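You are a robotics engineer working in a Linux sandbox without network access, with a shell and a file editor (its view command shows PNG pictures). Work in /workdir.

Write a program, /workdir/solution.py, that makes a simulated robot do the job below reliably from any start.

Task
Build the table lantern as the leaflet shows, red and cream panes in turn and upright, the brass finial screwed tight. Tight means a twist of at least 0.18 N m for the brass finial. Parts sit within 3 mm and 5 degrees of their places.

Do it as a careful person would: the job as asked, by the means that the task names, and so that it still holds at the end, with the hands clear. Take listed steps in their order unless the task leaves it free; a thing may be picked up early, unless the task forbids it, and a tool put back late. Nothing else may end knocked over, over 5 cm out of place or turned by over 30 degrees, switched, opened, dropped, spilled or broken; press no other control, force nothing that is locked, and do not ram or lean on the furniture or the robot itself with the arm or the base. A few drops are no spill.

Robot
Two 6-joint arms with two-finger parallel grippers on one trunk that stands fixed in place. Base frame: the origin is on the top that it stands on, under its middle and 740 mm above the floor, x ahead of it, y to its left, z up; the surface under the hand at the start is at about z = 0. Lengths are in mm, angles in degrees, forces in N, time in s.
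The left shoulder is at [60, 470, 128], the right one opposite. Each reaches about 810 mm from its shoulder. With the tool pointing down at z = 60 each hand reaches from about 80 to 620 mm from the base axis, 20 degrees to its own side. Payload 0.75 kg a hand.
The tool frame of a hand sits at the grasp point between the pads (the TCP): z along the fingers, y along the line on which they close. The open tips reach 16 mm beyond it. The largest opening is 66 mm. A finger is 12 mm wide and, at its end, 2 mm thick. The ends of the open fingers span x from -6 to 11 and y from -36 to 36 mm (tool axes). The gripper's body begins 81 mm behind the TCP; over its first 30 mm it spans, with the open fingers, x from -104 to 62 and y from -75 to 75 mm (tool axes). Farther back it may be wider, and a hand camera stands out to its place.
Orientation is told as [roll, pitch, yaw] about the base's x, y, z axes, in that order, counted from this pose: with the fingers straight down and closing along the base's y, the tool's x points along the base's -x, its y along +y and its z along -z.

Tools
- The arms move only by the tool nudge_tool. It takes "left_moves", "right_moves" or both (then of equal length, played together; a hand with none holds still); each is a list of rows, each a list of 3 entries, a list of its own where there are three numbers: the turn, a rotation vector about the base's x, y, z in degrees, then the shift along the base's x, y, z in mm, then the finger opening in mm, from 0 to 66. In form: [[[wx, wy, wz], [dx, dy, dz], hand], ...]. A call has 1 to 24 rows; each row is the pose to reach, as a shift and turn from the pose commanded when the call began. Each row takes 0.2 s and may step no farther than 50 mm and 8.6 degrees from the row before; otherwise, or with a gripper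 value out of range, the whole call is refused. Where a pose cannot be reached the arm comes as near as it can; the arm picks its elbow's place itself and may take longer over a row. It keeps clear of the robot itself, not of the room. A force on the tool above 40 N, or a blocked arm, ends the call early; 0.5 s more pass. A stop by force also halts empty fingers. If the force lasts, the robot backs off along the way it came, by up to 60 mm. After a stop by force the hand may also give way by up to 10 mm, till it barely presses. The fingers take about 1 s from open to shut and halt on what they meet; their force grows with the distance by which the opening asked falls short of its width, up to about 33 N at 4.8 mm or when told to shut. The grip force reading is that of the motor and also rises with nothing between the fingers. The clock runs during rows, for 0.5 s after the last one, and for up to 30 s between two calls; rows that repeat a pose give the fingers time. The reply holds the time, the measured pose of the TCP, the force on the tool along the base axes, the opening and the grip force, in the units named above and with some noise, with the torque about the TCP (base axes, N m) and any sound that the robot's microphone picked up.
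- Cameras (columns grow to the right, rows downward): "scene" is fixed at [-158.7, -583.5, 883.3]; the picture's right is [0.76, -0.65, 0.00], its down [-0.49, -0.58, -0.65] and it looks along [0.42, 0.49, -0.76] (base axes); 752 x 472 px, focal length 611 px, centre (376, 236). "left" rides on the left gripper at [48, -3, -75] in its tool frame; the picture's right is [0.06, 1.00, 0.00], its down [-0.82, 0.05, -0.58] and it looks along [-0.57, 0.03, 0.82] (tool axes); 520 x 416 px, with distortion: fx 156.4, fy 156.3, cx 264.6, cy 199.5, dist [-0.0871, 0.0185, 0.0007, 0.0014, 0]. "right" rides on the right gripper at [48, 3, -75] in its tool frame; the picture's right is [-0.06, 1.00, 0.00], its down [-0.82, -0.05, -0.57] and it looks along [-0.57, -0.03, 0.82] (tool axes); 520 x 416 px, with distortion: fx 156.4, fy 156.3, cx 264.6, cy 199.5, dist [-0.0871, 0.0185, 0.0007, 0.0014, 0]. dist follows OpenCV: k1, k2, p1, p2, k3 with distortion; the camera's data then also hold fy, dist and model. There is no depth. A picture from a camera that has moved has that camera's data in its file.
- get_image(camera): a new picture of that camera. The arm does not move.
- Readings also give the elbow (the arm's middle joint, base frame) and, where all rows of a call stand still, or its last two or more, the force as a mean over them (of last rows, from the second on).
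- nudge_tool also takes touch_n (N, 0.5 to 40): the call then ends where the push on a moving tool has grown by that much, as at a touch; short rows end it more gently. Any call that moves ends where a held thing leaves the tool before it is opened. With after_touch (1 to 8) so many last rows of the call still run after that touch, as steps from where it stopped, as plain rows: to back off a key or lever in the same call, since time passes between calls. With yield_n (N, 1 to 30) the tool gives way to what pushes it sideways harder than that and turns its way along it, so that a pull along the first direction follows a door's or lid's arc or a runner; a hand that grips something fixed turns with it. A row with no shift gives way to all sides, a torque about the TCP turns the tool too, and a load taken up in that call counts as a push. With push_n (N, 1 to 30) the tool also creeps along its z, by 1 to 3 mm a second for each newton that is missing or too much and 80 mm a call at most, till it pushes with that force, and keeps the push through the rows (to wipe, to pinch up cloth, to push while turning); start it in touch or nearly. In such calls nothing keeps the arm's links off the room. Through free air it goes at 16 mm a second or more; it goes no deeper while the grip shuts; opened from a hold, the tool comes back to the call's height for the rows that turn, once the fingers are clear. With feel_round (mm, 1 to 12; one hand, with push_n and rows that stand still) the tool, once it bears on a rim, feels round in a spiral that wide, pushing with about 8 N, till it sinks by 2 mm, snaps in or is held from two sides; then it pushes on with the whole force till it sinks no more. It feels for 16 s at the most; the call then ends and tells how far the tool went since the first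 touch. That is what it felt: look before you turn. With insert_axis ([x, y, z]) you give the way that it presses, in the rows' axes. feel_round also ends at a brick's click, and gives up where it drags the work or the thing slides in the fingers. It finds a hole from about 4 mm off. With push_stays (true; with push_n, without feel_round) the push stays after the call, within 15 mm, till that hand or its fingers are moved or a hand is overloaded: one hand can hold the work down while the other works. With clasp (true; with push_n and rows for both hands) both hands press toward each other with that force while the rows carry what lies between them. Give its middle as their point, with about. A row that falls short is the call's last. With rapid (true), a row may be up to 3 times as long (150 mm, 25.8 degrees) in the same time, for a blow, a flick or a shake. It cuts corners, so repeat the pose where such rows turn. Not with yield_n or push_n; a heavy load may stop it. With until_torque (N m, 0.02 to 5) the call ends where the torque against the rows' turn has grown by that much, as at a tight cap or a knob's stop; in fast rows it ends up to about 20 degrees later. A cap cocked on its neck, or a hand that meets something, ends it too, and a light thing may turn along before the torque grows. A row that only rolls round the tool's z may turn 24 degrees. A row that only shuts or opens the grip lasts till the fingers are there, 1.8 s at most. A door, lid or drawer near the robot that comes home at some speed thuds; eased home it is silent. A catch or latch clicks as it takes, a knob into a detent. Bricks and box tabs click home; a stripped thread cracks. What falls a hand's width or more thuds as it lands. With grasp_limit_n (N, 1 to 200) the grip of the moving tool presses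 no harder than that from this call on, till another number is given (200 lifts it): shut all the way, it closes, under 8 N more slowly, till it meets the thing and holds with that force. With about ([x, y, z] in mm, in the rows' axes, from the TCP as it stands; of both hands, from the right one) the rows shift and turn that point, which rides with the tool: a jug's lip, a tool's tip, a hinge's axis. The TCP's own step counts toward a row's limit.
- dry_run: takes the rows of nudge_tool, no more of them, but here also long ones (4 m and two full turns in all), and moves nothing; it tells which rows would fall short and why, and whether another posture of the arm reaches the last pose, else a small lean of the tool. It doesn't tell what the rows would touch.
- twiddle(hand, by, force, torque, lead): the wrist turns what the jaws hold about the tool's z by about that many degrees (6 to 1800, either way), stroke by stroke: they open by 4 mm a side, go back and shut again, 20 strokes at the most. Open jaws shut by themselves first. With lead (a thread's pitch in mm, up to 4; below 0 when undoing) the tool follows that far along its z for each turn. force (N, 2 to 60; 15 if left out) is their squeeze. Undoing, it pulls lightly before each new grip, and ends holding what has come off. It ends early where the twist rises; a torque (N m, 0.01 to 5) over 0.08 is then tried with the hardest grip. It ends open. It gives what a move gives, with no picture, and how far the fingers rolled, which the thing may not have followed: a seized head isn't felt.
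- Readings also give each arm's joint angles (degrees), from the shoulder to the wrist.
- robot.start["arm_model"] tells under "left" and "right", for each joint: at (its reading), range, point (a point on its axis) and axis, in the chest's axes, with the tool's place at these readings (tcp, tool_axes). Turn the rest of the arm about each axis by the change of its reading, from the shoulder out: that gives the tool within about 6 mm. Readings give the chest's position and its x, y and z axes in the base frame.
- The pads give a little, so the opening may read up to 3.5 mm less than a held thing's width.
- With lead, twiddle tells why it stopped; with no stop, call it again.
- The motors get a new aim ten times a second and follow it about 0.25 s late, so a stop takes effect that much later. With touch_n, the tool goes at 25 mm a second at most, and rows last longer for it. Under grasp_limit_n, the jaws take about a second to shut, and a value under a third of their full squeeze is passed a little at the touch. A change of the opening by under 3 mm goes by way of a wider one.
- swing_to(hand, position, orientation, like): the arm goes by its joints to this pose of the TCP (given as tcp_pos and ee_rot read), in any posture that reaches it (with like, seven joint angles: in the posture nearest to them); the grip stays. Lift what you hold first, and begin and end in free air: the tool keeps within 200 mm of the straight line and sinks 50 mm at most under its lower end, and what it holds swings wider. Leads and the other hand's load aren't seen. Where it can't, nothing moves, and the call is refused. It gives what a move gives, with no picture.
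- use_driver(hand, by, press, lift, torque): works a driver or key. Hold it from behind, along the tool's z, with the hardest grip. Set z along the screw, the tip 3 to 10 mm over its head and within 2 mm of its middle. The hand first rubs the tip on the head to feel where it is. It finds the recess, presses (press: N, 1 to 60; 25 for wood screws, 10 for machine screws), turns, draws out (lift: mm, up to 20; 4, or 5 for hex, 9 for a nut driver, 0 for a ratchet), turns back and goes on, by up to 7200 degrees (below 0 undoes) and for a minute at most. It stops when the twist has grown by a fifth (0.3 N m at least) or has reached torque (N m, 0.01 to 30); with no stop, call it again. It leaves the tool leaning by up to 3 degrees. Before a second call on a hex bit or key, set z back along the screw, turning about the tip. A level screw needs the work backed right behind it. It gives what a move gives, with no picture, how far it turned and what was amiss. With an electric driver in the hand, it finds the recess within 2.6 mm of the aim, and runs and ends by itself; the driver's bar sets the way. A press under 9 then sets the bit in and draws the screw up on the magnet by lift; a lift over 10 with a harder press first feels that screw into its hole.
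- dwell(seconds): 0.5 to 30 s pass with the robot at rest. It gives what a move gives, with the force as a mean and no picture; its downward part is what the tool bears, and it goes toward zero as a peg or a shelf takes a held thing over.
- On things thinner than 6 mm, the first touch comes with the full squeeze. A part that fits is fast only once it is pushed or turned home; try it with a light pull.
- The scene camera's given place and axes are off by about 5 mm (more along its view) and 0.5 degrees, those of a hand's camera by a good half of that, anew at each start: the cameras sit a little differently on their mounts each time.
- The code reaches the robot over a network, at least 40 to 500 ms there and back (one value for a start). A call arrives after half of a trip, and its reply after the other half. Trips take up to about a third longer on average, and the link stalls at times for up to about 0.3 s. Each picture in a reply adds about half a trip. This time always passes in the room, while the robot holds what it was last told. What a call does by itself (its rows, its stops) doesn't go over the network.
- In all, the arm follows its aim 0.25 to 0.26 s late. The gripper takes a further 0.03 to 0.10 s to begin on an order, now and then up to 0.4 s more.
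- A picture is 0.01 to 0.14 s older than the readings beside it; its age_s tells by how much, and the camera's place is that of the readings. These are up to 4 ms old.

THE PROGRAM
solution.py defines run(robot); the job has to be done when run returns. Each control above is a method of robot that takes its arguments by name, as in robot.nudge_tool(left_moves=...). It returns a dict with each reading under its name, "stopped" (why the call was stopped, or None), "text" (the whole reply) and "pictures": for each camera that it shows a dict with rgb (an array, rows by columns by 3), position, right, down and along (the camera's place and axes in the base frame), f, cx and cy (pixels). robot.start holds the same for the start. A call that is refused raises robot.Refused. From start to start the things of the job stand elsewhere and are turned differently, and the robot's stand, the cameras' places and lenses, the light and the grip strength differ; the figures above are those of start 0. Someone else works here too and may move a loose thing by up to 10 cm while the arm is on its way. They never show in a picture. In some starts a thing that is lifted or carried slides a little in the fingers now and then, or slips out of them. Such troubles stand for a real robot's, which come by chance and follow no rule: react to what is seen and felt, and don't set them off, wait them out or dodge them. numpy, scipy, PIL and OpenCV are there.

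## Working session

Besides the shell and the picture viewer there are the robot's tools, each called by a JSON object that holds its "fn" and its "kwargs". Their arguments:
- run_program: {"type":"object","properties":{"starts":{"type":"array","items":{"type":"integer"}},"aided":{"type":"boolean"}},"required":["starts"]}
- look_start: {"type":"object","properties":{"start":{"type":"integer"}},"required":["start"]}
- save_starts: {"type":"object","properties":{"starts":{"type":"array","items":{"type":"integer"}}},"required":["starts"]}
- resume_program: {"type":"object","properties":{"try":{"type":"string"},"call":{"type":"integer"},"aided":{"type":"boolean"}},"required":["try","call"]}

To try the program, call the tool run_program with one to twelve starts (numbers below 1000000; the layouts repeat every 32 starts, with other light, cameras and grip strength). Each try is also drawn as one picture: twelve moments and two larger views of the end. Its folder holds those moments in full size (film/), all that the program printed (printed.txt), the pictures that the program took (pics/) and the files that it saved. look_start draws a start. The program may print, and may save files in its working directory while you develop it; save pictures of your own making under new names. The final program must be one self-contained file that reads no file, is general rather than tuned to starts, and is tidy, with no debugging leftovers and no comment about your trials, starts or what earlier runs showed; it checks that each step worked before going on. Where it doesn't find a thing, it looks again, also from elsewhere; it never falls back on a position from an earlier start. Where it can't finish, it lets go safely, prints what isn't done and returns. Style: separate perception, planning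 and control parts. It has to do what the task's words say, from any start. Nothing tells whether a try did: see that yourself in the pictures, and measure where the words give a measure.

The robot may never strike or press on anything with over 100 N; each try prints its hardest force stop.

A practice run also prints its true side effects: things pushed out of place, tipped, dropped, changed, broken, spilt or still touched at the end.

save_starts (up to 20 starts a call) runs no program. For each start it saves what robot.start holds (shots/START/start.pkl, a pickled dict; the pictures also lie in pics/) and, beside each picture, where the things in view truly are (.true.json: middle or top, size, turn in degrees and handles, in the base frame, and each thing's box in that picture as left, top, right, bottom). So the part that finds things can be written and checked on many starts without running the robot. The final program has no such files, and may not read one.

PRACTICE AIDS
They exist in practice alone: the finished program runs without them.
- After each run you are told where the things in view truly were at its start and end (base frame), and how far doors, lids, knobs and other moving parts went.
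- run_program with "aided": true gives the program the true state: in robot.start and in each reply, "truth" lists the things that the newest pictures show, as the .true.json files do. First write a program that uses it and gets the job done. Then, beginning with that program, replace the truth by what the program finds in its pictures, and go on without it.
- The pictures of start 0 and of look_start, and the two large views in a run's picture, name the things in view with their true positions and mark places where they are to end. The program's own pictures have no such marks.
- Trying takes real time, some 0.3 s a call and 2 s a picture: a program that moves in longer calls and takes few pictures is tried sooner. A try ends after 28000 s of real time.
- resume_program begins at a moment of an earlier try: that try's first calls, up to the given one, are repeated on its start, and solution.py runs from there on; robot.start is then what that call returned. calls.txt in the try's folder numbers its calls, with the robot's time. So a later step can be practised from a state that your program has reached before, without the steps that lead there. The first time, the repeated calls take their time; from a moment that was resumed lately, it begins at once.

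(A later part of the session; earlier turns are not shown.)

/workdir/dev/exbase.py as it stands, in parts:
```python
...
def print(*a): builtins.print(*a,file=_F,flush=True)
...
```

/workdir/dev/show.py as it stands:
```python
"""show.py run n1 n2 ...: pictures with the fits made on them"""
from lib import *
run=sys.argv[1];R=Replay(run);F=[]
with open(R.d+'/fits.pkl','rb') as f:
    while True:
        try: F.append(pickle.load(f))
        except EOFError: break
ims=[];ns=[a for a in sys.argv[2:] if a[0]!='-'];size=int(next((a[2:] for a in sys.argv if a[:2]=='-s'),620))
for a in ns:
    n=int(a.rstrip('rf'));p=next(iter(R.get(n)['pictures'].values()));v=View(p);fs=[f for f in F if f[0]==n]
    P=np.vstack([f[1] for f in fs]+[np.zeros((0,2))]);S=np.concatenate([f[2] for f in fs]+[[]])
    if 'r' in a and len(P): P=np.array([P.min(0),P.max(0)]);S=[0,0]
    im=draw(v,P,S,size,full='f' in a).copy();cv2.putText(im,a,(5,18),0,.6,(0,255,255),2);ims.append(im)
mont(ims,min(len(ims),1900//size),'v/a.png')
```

View /workdir/start0/pics/000_scene.png

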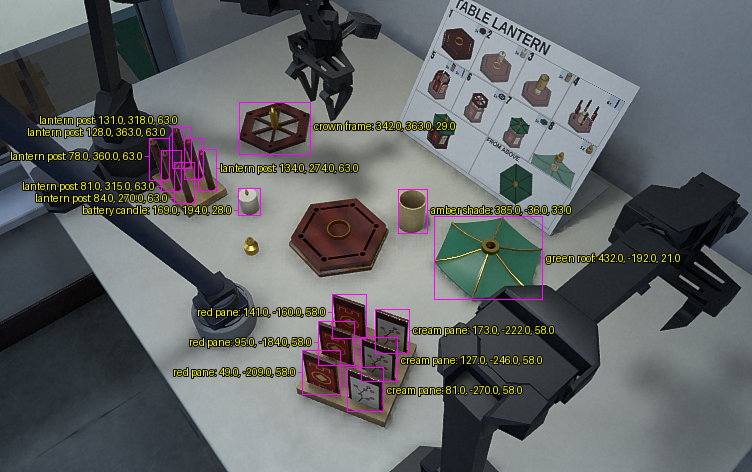

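```bash
cd /workdir && cat dev/ex12.py; cat dev/mont.py; ls runs runs/012_start16 | head -80; python - <<'E'
import pickle
L=pickle.load(open('dev/lay.pkl','rb'))
print(len(L)); print(L[0].keys()); print(L[0]['base'])
for t in L[0]['things']: print(t)
E
head -c 3000 runs/012_start16/out.txt
```

```text
def main(robot):
    A={h:Arm(robot,h) for h in('left','right')};REC=[];rng=np.random.default_rng(int(robot.start['left_tcp_pos'][0]*10))
    for h,a in A.items():
        p=[330,a.chain.shoulder[1]*.6,250];r=robot.swing_to(hand=h,position=p,orientation=[0,0,0]);dbg(r['text'][:200]);a.aim=pointing(p,0);a._read(r)
    def send(Q,tag):
        k={};q0={h:a.joints for h,a in A.items()};u0={h:a.chain.solve(a.aim) for h,a in A.items()};t0=robot.t
        for h,a in A.items():
            P=[a.chain.forward(u) for u in Q[h]];k[h+'_moves']=[[s[:3].tolist(),s[3:].tolist(),66] for s in(step_between(a.aim,p) for p in P)];a.aim=P[-1]
        r=robot.nudge_tool(**k)
        for h,a in A.items():
            a._read(r);REC.append(dict(tag=tag,h=h,U=np.array(Q[h]),u0=u0[h],q0=q0[h],q1=a.joints,t0=t0,t1=r['time_s'],F=r[h+'_ft_force'],M=r[h+'_ft_torque']))
        _pk.dump(REC,open('rec.pkl','wb'))
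    F=Arm.FRICTION
    for i in range(12):
        U={}
        for h,a in A.items():
            s=np.sign(a.chain.shoulder[1]);hd=-s*rng.uniform(0,30);r=rng.uniform(230,470) if hd*s>-20 else rng.uniform(400,540)
            U[h]=a.chain.solve(within_reach(a,pointing(a.chain.shoulder*(1,1,0)+polar(r,hd,rng.uniform(170,210)),hd+rng.uniform(-80,80))))
        send({h:[a.chain.solve(a.aim)+s*(U[h]-a.chain.solve(a.aim)) for s in np.r_[np.linspace(0,1,22)[1:],1,1]] for h,a in A.items()},'go')
        E={h:[] for h in A};sg=rng.choice([-1,1],6)*1.;sg[2]=-sg[1]
        for s in(1,-1):
            send({h:[a.chain.solve(a.aim)+s*sg*(2*F+.8)*k for k in(.4,.7,.85,1,1,1)] for h,a in A.items()},'edge')
            for h,a in A.items(): E[h].append(a.joints-a.chain.solve(a.aim))
        C={h:np.mean(E[h],0) for h in A}
        for d in(0,.5,-.5): send({h:[a.joints-C[h]+d*sg*F]*8 for h,a in A.items()},'creep')
def run(robot):
    robot=Logger(robot)
    try: main(robot)
    except Exception: dbg(_tb.format_exc());print('experiment ended early')
import sys,cv2,numpy as np
def mont(ims,cols,out,scale=1):
    ims=[cv2.imread(i) if isinstance(i,str) else i for i in ims]
    if scale!=1: ims=[cv2.resize(i,None,fx=scale,fy=scale,interpolation=cv2.INTER_CUBIC if scale>1 else cv2.INTER_AREA) for i in ims]
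    h=max(i.shape[0] for i in ims); w=max(i.shape[1] for i in ims)
    rows=(len(ims)+cols-1)//cols
    M=np.zeros((rows*h,cols*w,3),np.uint8)
    for k,i in enumerate(ims): M[k//cols*h:k//cols*h+i.shape[0],k%cols*w:k%cols*w+i.shape[1]]=i
    cv2.imwrite(out,M)
if __name__=='__main__':
    mont(sys.argv[4:],int(sys.argv[2]),sys.argv[1],float(sys.argv[3]))
runs:
003_start1
004_start0
005_start0
005_start1
005_start2
005_start3
006_start0
006_start38
006_start4
006_start8
007_start1
007_start2
008_start1
008_start6
009_start0
009_start30
010_start5
011_start5
012_start0
012_start11
012_start16
013_start16
014_start2
014_start23
014_start6

runs/012_start16:
calls.txt
ck124.pkl
ck159.pkl
ck190.pkl
ck219.pkl
ck253.pkl
ck292.pkl
ck33.pkl
ck330.pkl
ck371.pkl
ck409.pkl
ck54.pkl
ck87.pkl
film
film.png
fits.pkl
log.pkl
out.txt
pics
printed.txt
shots.pkl
solution.py
32
dict_keys(['base', 'things'])
[267.13316074  26.39818594]
{'name': 'battery candle', 'centre': [169.0, 194.0, 28.0], 'size': [36.0, 36.0, 56.0], 'yaw': 91.0, 'tilt': 0, 'foot_top_z': [0.0, 56.0]}
{'name': 'amber shade', 'centre': [385.0, -36.0, 33.0], 'size': [52.0, 52.0, 66.0], 'yaw': 94.0, 'tilt': 0, 'foot_top_z': [0.0, 66.0], 'box': [512, 66, 583, 121]}
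{'name': 'lantern post', 'centre': [78.0, 360.0, 63.0], 'size': [15.0, 15.0, 114.0], 'yaw': 94.0, 'tilt': 0, 'foot_top_z': [6.0, 120.0]}
{'name': 'red pane', 'centre': [49.0, -209.0, 58.0], 'size': [53.0, 5.0, 104.0], 'yaw': -62.0, 'tilt': 0, 'foot_top_z': [6.0, 110.0]}
{'name': 'lantern post', 'centre': [81.0, 315.0, 63.0], 'size': [15.0, 15.0, 114.0], 'yaw': 94.0, 'tilt': 0, 'foot_top_z': [6.0, 120.0]}
{'name': 'cream pane', 'centre': [81.0, -270.0, 58.0], 'size': [53.0, 5.0, 104.0], 'yaw': -62.0, 'tilt': 0, 'foot_top_z': [6.0, 110.0]}
{'name': 'lantern post', 'centre': [84.0, 270.0, 63.0], 'size': [15.0, 15.0, 114.0], 'yaw': 94.0, 'tilt': 0, 'foot_top_z': [6.0, 120.0]}
{'name': 'red pane', 'centre': [95.0, -184.0, 58.0], 'size': [53.0, 5.0, 104.0], 'yaw': -62.0, 'tilt': 0, 'foot_top_z': [6.0, 110.0]}
{'name': 'lantern post', 'centre': [128.0, 363.0, 63.0], 'size': [15.0, 15.0, 114.0], 'yaw': 94.0, 'tilt': 0, 'foot_top_z': [6.0, 120.0]}
{'name': 'cream pane', 'centre': [127.0, -246.0, 58.0], 'size': [53.0, 5.0, 104.0], 'yaw': -62.0, 'tilt': 0, 'foot_top_z': [6.0, 110.0]}
{'name': 'lantern post', 'centre': [131.0, 318.0, 63.0], 'size': [15.0, 15.0, 114.0], 'yaw': 94.0, 'tilt': 0, 'foot_top_z': [6.0, 120.0]}
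{'name': 'red pane', 'centre': [141.0, -160.0, 58.0], 'size': [53.0, 5.0, 104.0], 'yaw': -62.0, 'tilt': 0, 'foot_top_z': [6.0, 110.0]}
{'name': 'lantern post', 'centre': [134.0, 274.0, 63.0], 'size': [15.0, 15.0, 114.0], 'yaw': 94.0, 'tilt': 0, 'foot_top_z': [6.0, 120.0]}
{'name': 'cream pane', 'centre': [173.0, -222.0, 58.0], 'size': [53.0, 5.0, 104.0], 'yaw': -62.0, 'tilt': 0, 'foot_top_z': [6.0, 110.0]}
{'name': 'crown frame', 'centre': [342.0, 363.0, 29.0], 'size': [166.0, 144.0, 58.0], 'yaw': -133.0, 'tilt': 0, 'foot_top_z': [0.0, 58.0]}
{'name': 'green roof', 'centre': [432.0, -192.0, 21.0], 'size': [198.0, 171.0, 42.0], 'yaw': -92.0, 'tilt': 0, 'foot_top_z': [0.0, 43.0], 'box': [366, 73, 500, 185]}
#1 t5 went left [300.  446.6 240. ] [-0.5 -0.4 -0.1 -2.6  0.   3.9] [-0.26 -0.05  0.18  0.37  0.56 -0.32]
#3 t11 went right [234.72  84.06 150.  ] [-0.59  0.8   0.31 -0.72  0.24 -9.7 ] [ 0.12  1.06  0.79 -0.53 -0.15  0.31]
#4 t11 cal 0.71 [254.9   75.14   0.  ]
#5 t16 went right [245.19  70.41 140.  ] [ 3.68 -1.97 -0.47  1.39 -0.26 -2.31] [ 0.04  0.81  1.62  0.03 -0.83 -0.08]
#6 t16 cal 0.69 [255.82  73.56   0.  ]
#8 t23 went right [218.31  78.89 140.  ] [ 3.27 -0.16  0.28 -3.89  1.03  4.87] [-0.07  2.01  0.42 -0.58  0.37 -0.08]
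#9 t23 cal 0.74 [255.83  73.94   0.  ]
#11 t33 went right [ 450.   -225.55  220.  ] [ 0.49 -1.43 -0.23  1.94 -2.45  8.49] [ 0.12  1.3   0.22 -0.31  0.11 -0.04]
#13 t38 went right [ 260.   -225.55  220.  ] [ 0.99 -0.89 -0.03 -2.49 -2.25  6.88] [ 0.02  0.1   0.45 -0.26  0.04 -0.16]
#15 t42 went right [  80.   -225.55  220.  ] [ 0.49 -0.43  0.07 -0.14 -0.65  4.06] [-0.25 -0.3   0.15  0.05  0.32 -0.38]
#17 t47 went right [ 300.  -446.4  240. ] [ 0.63  0.24  0.32  6.03 -0.8   0.9 ] [ 0.42  0.7  -0.8  -0.47  0.42  0.53]
#18 t53 went left [234.72  84.06 150.  ] [ 0.82  0.37 -0.35 -2.82 -0.76 -6.8 ] [ 0.05  0.57  0.35  0.36  0.5  -0.29]
#19 t53 cal 0.8 [253.9   68.72   0.  ]
#20 t57 went left [217.81  87.24 140.  ] [ 0.59  0.46 -0.04 -0.92  0.58 -1.79] [ 0.05  0.87  0.2   0.53  0.93 -0.37]
#21 t57 cal 0.77 [257.54  72.25   0.  ]
#23 t64 went left [243.49  98.86 140.  ] [-0.79 -0.86  0.51  2.22  0.64  1.27] [-0.04  0.33  0.77  0.17  0.03  0.04]
#24 t64 cal 0.77 [258.2   72.88   0.  ]
#26 t71 went left [450.   225.65 220.  ] [-0.25 -0.01 -0.4   1.76  1.71 -0.43] [-0.35  0.34  0.82  0.33 -0.15 -0.57]
#28 t76 went left [260.   225.65 220.  ] [-0.21 -0.72  0.1  -0.89  0.32  6.62] [-0.06 -0.14  0.31 -0.    0.35 -0.2 ]
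#30 t80 went left [ 80.   225.65 220.  ] [-0.33 -0.16  0.4  -2.06 -1.07  0.73] [ 0.43 -0.18  0.24 -0.12  0.19  0.62]
#32 t85 went left [300.  446.6 240. ] [-0.43  0.45 -0.4   3.11  1.85 -0.42] [-0.28  0.47 -0.23  0.25  0.33 -0.39]
#33 t85 waists [-0.02  0.26]
#33 t85 CHECKPOINT 0
#33 t85 SHIFT base [210. -20.] left 0.86 0.0
#35 t92 went left [259.74  68.65  68.  ] [ 0.65  0.47 -0.48 -2.75  2.48 -4.14] [-0.19  0.62  0.22  0.37  0.37 -0.73]
#36 t92 track base 0.79 279 [-0.   -0.01  0.05  0.39 -0.17  0.2 ]
#38 t95 track base 0.79 259 [-0.01 -0.03  0.04  0.01  0.34  0.59]
#43 t106 grasp [-0.17  0.04  0.03 -0.09 -0.05 -0.33]
#44 t108 width 43.2 [-0.15 -0.06 -0.07  0.11  0.15 -0.42]
#46 t111 held base 0.78 222 [-0.1  -0.52 -4.55 -0.37  0.12  1.11]
#47 t115 went left [213.44 -22.48  61.57] [-0.45 -0.38  0.25 -1.91  0.18  3.48] [ 0.03 -0.    0.94  0.38 -0.12 -0.02]
#48 t115 held base 0.79 221 [ 0.07  0.03 -0.14 -0.03  0.01  0.02]
#50 t120 stood [-0.34 -0.28 -0.07  1.08 -0.84  1.91]
#54 t124 track base 0.81 280 [-0.02  0.01  0.06 -0.05  0.31  0.67]
#54 t124 CHECKPOINT 1
#54 t124 ADD candle [108. 142.] [211.03 -20.52] left 0.83 0.0
#55 t128 went left [109.94 138.5   87.  ] [ 0.27 -0.01 -0.31  0.46  0.52  0.08] [-0.06 -0.03  0.74  0
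```

```bash
cd /workdir && grep -v -e went -e settle runs/012_start16/out.txt | sed -n '18,200p' | cut -c1-130 | awk 'NR<75 || NR>150'
```

```text
#54 t124 CHECKPOINT 1
#54 t124 ADD candle [108. 142.] [211.03 -20.52] left 0.83 0.0
#56 t128 track candle 0.5 71 [-0.01 -0.02 -0.    3.54  1.72  0.09]
#58 t132 track candle 0.46 77 [ 0.01  0.05 -0.    0.02 -0.03  0.44]
#62 t144 grasp [ 0.24 -0.12  0.08  0.33 -0.19  0.6 ]
#63 t145 width 34.4 [ 0.24 -0.12 -0.02  0.33 -0.09  0.6 ]
#65 t148 held candle 0.54 57 [ 0.25 -0.05 -0.    0.57  0.15  0.41]
#67 t152 held candle 0.61 57 [ 0.16 -0.08  0.    0.15  0.03 -0.45]
#67 t152 track base 0.81 225 [ 0.    0.01  0.02 -0.09  0.04 -0.31]
#69 t155 held candle 0.61 57 [ 0.1  -0.01  0.    0.13  0.01 -0.18]
#69 t155 track base 0.83 217 [-0.01  0.03 -0.02  0.02  0.28  0.44]
#75 t168 hover [-0.01 -0.09  0.23 -0.21  0.58 10.31]
#76 t168 held candle 0.61 57 [ 0.1  -0.34 -0.   -0.02 -0.   -0.15]
#76 t168 track base 0.82 223 [ 0.02  0.01  0.01  0.05 -0.19 -0.17]
#79 t174 hover [-0.48 -0.24  0.22  0.01  0.06 10.71]
#80 t176 probe [-0.01  0.14  0.21  0.39 -0.03  3.02] [1.2, -8.6, 1.3]
#81 t178 down [-0.25 -0.19 -0.01  0.14 -0.63  0.81] [0.8, -0.9, 4.9]
#82 t179 press [-0.32 -0.11 -0.01  0.08 -0.44  0.61] [2.6, -8.5, 25.9]
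#83 t179 held candle 0.61 57 [ 0.07  0.66 -0.    0.11 -0.04  0.08]
#83 t179 track base 0.83 221 [ 0.03 -0.01  0.01 -0.05  0.22  0.11]
#83 t179 SEATED candle [ 0.06  0.39 -0.02 -0.13 -0.28  0.59]
#87 t184 CHECKPOINT 2
#87 t184 ADD shade [396. 109.] [210.98 -20.19] left 0.87 0.0
#89 t190 track shade 0.62 95 [ 0.04  0.05  0.    3.25  3.73 -0.39]
#91 t193 track shade 0.62 87 [-0.05  0.    0.    0.42 -0.11  0.36]
#96 t206 grasp [-0.12  0.    0.01  0.27 -0.16  0.32]
#97 t208 width 49.0 [-0.22  0.    0.01  0.47 -0.36  0.31]
#99 t211 held shade 0.62 73 [ 0.1   0.21 -0.    0.45  0.08  0.43]
#101 t216 held shade 0.67 73 [-0.07 -0.29 -0.    0.3  -0.01 -0.22]
#101 t216 track base 0.74 203 [-0.04 -0.04 -0.06 -0.14 -0.96 -0.57]
#103 t220 held shade 0.71 73 [ 0.04  0.16  0.   -0.13  0.04  0.07]
#103 t220 track base 0.84 168 [ 0.01  0.02  0.1  -0.1   0.55  0.3 ]
#109 t235 hover [ 0.21  0.3   0.08 -1.02 -0.52  9.16]
#110 t235 held shade 0.68 73 [ 0.05 -0.02  0.   -0.01  0.02  0.03]
#110 t235 track base 0.83 169 [-0.01  0.03 -0.01  0.25 -0.06  0.06]
#116 t249 hover [ 0.14 -0.04  0.08  0.4  -0.04 10.44]
#117 t251 probe [-0.25  0.51 -0.03 -1.19 -0.18  1.35] [-1.7, 6.3, -3.7]
#118 t253 down [ 0.05 -0.15 -0.17 -0.58  0.05 -0.48] [-1.2, 3.0, -0.2]
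#119 t254 press [ 0.08 -0.35 -0.08 -0.33  0.27 -0.79] [3.8, -12.4, 27.2]
#120 t254 held shade 0.66 64 [ 0.03  0.41 -0.   -0.03 -0.01 -0.17]
#120 t254 track base 0.85 176 [-0.03 -0.02 -0.04 -0.37  0.13 -0.32]
#120 t254 SEATED shade [-0.06  0.08 -0.07 -0.64  0.28 -0.42]
#124 t259 CHECKPOINT 3
#124 t259 ADD post [279.4  278.16] [234.55  45.26] left 1.25 0.0
#126 t265 track post rack 0.6 359 [-0.22 -0.04 -0.46  2.22  2.75  0.5 ]
#126 t265 track post 0.65 61 [ 0.11 -0.01 -0.    0.02  0.21  0.02]
#128 t269 track post rack 0.54 321 [-0.09  0.03  0.04 -0.24 -0.17 -0.36]
#128 t269 track post 0.55 60 [-0.06  0.03 -0.    0.04  0.    0.13]
#132 t278 grasp [ 0.2   0.03 -0.14 -0.13 -0.38  0.41]
#133 t279 width 13.7 [ 0.28  0.09 -0.14 -0.02 -0.48  0.71]
#135 t282 held post 0.65 35 [-0.25  0.38  0.    0.15  0.04 -0.09]
#137 t286 held post 0.63 35 [ 0.04  0.02 -0.    0.1   0.02  0.01]
#137 t286 track base 0.73 107 [ 0.04 -0.02  0.04 -0.68  0.05  0.03]
#139 t289 held post 0.62 35 [ 0.04 -0.04 -0.    0.02  0.   -0.19]
#139 t289 track base 0.76 89 [-0.03 -0.03 -0.05 -0.02 -0.32  0.12]
#145 t306 hover [-0.24 -0.21  0.05 -0.09 -0.31 16.39]
#146 t306 held post 0.58 35 [ 0.11 -0.17 -0.    0.03  0.01 -0.11]
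#146 t306 track base 0.72 98 [-0.01 -0.    0.01  0.01  0.09 -0.02]
#151 t317 hover [-0.28 -0.16  0.14  0.05 -0.16 15.55]
#152 t318 probe [0.04 0.1  0.11 0.41 0.28 9.02] [-2.2, 5.5, -3.0]
#153 t321 down [-0.51  0.31  0.07 -0.84 -2.27  0.78] [3.0, -7.0, 8.0]
#154 t322 press [ 0.46  0.07  0.16  0.36  0.98 -6.07] [0.3, -0.3, 16.8]
#155 t322 held post 0.35 29 [ 0.06  0.02 -0.    0.23  0.01 -0.02]
#155 t322 track base 0.74 80 [0.06 0.03 0.01 0.08 0.62 0.13]
#155 t322 SEATED post [ 0.47  0.    0.09  0.23  0.92 -6.3 ]
#159 t327 CHECKPOINT 4
#159 t327 ADD post [231.08 282.71] [164.99  33.52] left 1.01 0.0
#161 t332 track post rack 0.65 300 [ 0.1   0.18  0.41  0.7  -1.24 -0.22]
#161 t332 track post 0.78 61 [-0.12 -0.15 -0.    0.23 -0.25  0.03]
#163 t335 track post rack 0.64 237 [0.02 0.01 0.08 0.1  0.32 0.1 ]
#163 t335 track post 0.72 61 [ 0.06  0.13 -0.   -0.02  0.05  0.03]
#169 t351 grasp [-0.24  0.18 -0.14  0.48  0.05 -0.3 ]
#170 t352 width 13.7 [-0.14  0.16 -0.14  0.39  0.15 -0.3 ]
#172 t355 held post 0.7 35 [-0.    0.55  0.    0.11  0.06 -0.25]
left_mean force: [0.1, 0.77, 7.07]
left_ft_torque: [-0.03, -0.02, 0.04]
left_width: 13.7
left_grasp_force: 24.0
left_joint angles: [65.1, 35.6, 0.0, 58.0, 0.6, 85.1, 38.5]
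left_elbow: [154.1, 268.0, 337.1]
right_tcp_pos: [295.3, -457.2, 239.7]
right_ee_rot: [-2.2, 3.0, 1.0]
right_ft_fo
#247 t527 down [ 0.48  1.08 -0.16 -7.15 -2.42  9.57] [-3.1, 5.2, -1.4]
#248 t529 press [-0.05  0.82 -0.34 -7.94 -6.69  8.99] [-3.2, 5.6, 12.1]
#249 t529 held post 0.41 38 [ 0.12  0.56 -0.01 -0.86  0.09 -0.67]
#249 t529 track base 0.81 162 [ 0.01 -0.01 -0.04  0.23  0.36 -0.27]
#249 t529 SEATED post [ 0.15  0.37 -0.28 -7.85 -6.31  9.79]
#253 t534 CHECKPOINT 7
#253 t534 ADD post [286.89 369.36] [186.92 -85.87] left 1.6 10.0
#255 t540 track post rack 0.5 144 [ 0.01 -0.06  0.56  1.7  -0.45 -0.26]
#255 t540 track post 0.67 61 [ 0.03 -0.02 -0.    0.    0.08  0.05]
#257 t543 track post rack 0.42 163 [ 0.02  0.03 -0.04 -0.04  0.79  0.29]
#257 t543 track post 0.59 60 [-0.12  0.07 -0.   -0.2  -0.08  0.09]
#263 t558 grasp [0.09 0.13 0.03 0.43 0.28 1.3 ]
#264 t560 width 13.7 [0.08 0.03 0.03 0.63 0.18 1.5 ]
#266 t563 held post 0.6 38 [ 0.3   0.16 -0.15  1.03 -0.02  0.55]
#269 t571 held post 0.49 39 [ 0.14  0.25 -0.07  0.2  -0.06  0.17]
#269 t571 track base 0.69 143 [-0.03  0.02 -0.02  0.35 -1.1  -0.01]
#271 t574 held post 0.44 39 [-0.07  0.07  0.04  0.    0.01  0.03]
#271 t574 track base 0.7 129 [-0.02 -0.03 -0.02  0.17 -0.09  0.19]
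#277 t590 hover [-0.14 -0.17  0.15  0.05 -1.33 17.96]
#278 t590 held post 0.5 38 [ 0.14  0.17 -0.07  0.01  0.    0.06]
#278 t590 track base 0.71 134 [ 0.    0.02  0.01  0.02  0.23 -0.09]
#284 t607 hover [ 0.62 -0.1   0.1   0.11  0.06 16.84]
#285 t609 probe [ 0.26  0.23  0.06 -0.73  1.19  4.19] [1.6, -3.7, 0.1]
#286 t611 down [-0.54  0.22 -0.06 -0.79 -1.13  2.74] [-2.1, 10.9, -3.4]
```

```bash
cd /workdir && python dev/show.py 012_start16 11f 13f 15f 26f 28f 30f -s600 2>&1 | tail -3; grep -n get_image runs/012_start16/calls.txt | head -14
```

```text
    n=int(a.rstrip('rf'));p=next(iter(R.get(n)['pictures'].values()));v=View(p);fs=[f for f in F if f[0]==n]
                            ~~~~^^^^^^^^^^^^^^^^^^^^^^^^^^^^^^^^^^^^^
StopIteration
4:4 11.2 s get_image
6:6 15.9 s get_image
9:9 22.8 s get_image
12:12 33.6 s get_image
14:14 38.6 s get_image
16:16 42.4 s get_image
19:19 52.9 s get_image
21:21 57.2 s get_image
24:24 63.9 s get_image
27:27 70.8 s get_image
29:29 76.2 s get_image
31:31 79.9 s get_image
33:33 84.8 s get_image
36:36 92.0 s get_image
```

```bash
cd /workdir && python dev/show.py 012_start16 12f 14f 16f 27f 29f 31f -s560 2>&1 | tail -3
```

```text
(no output)
```

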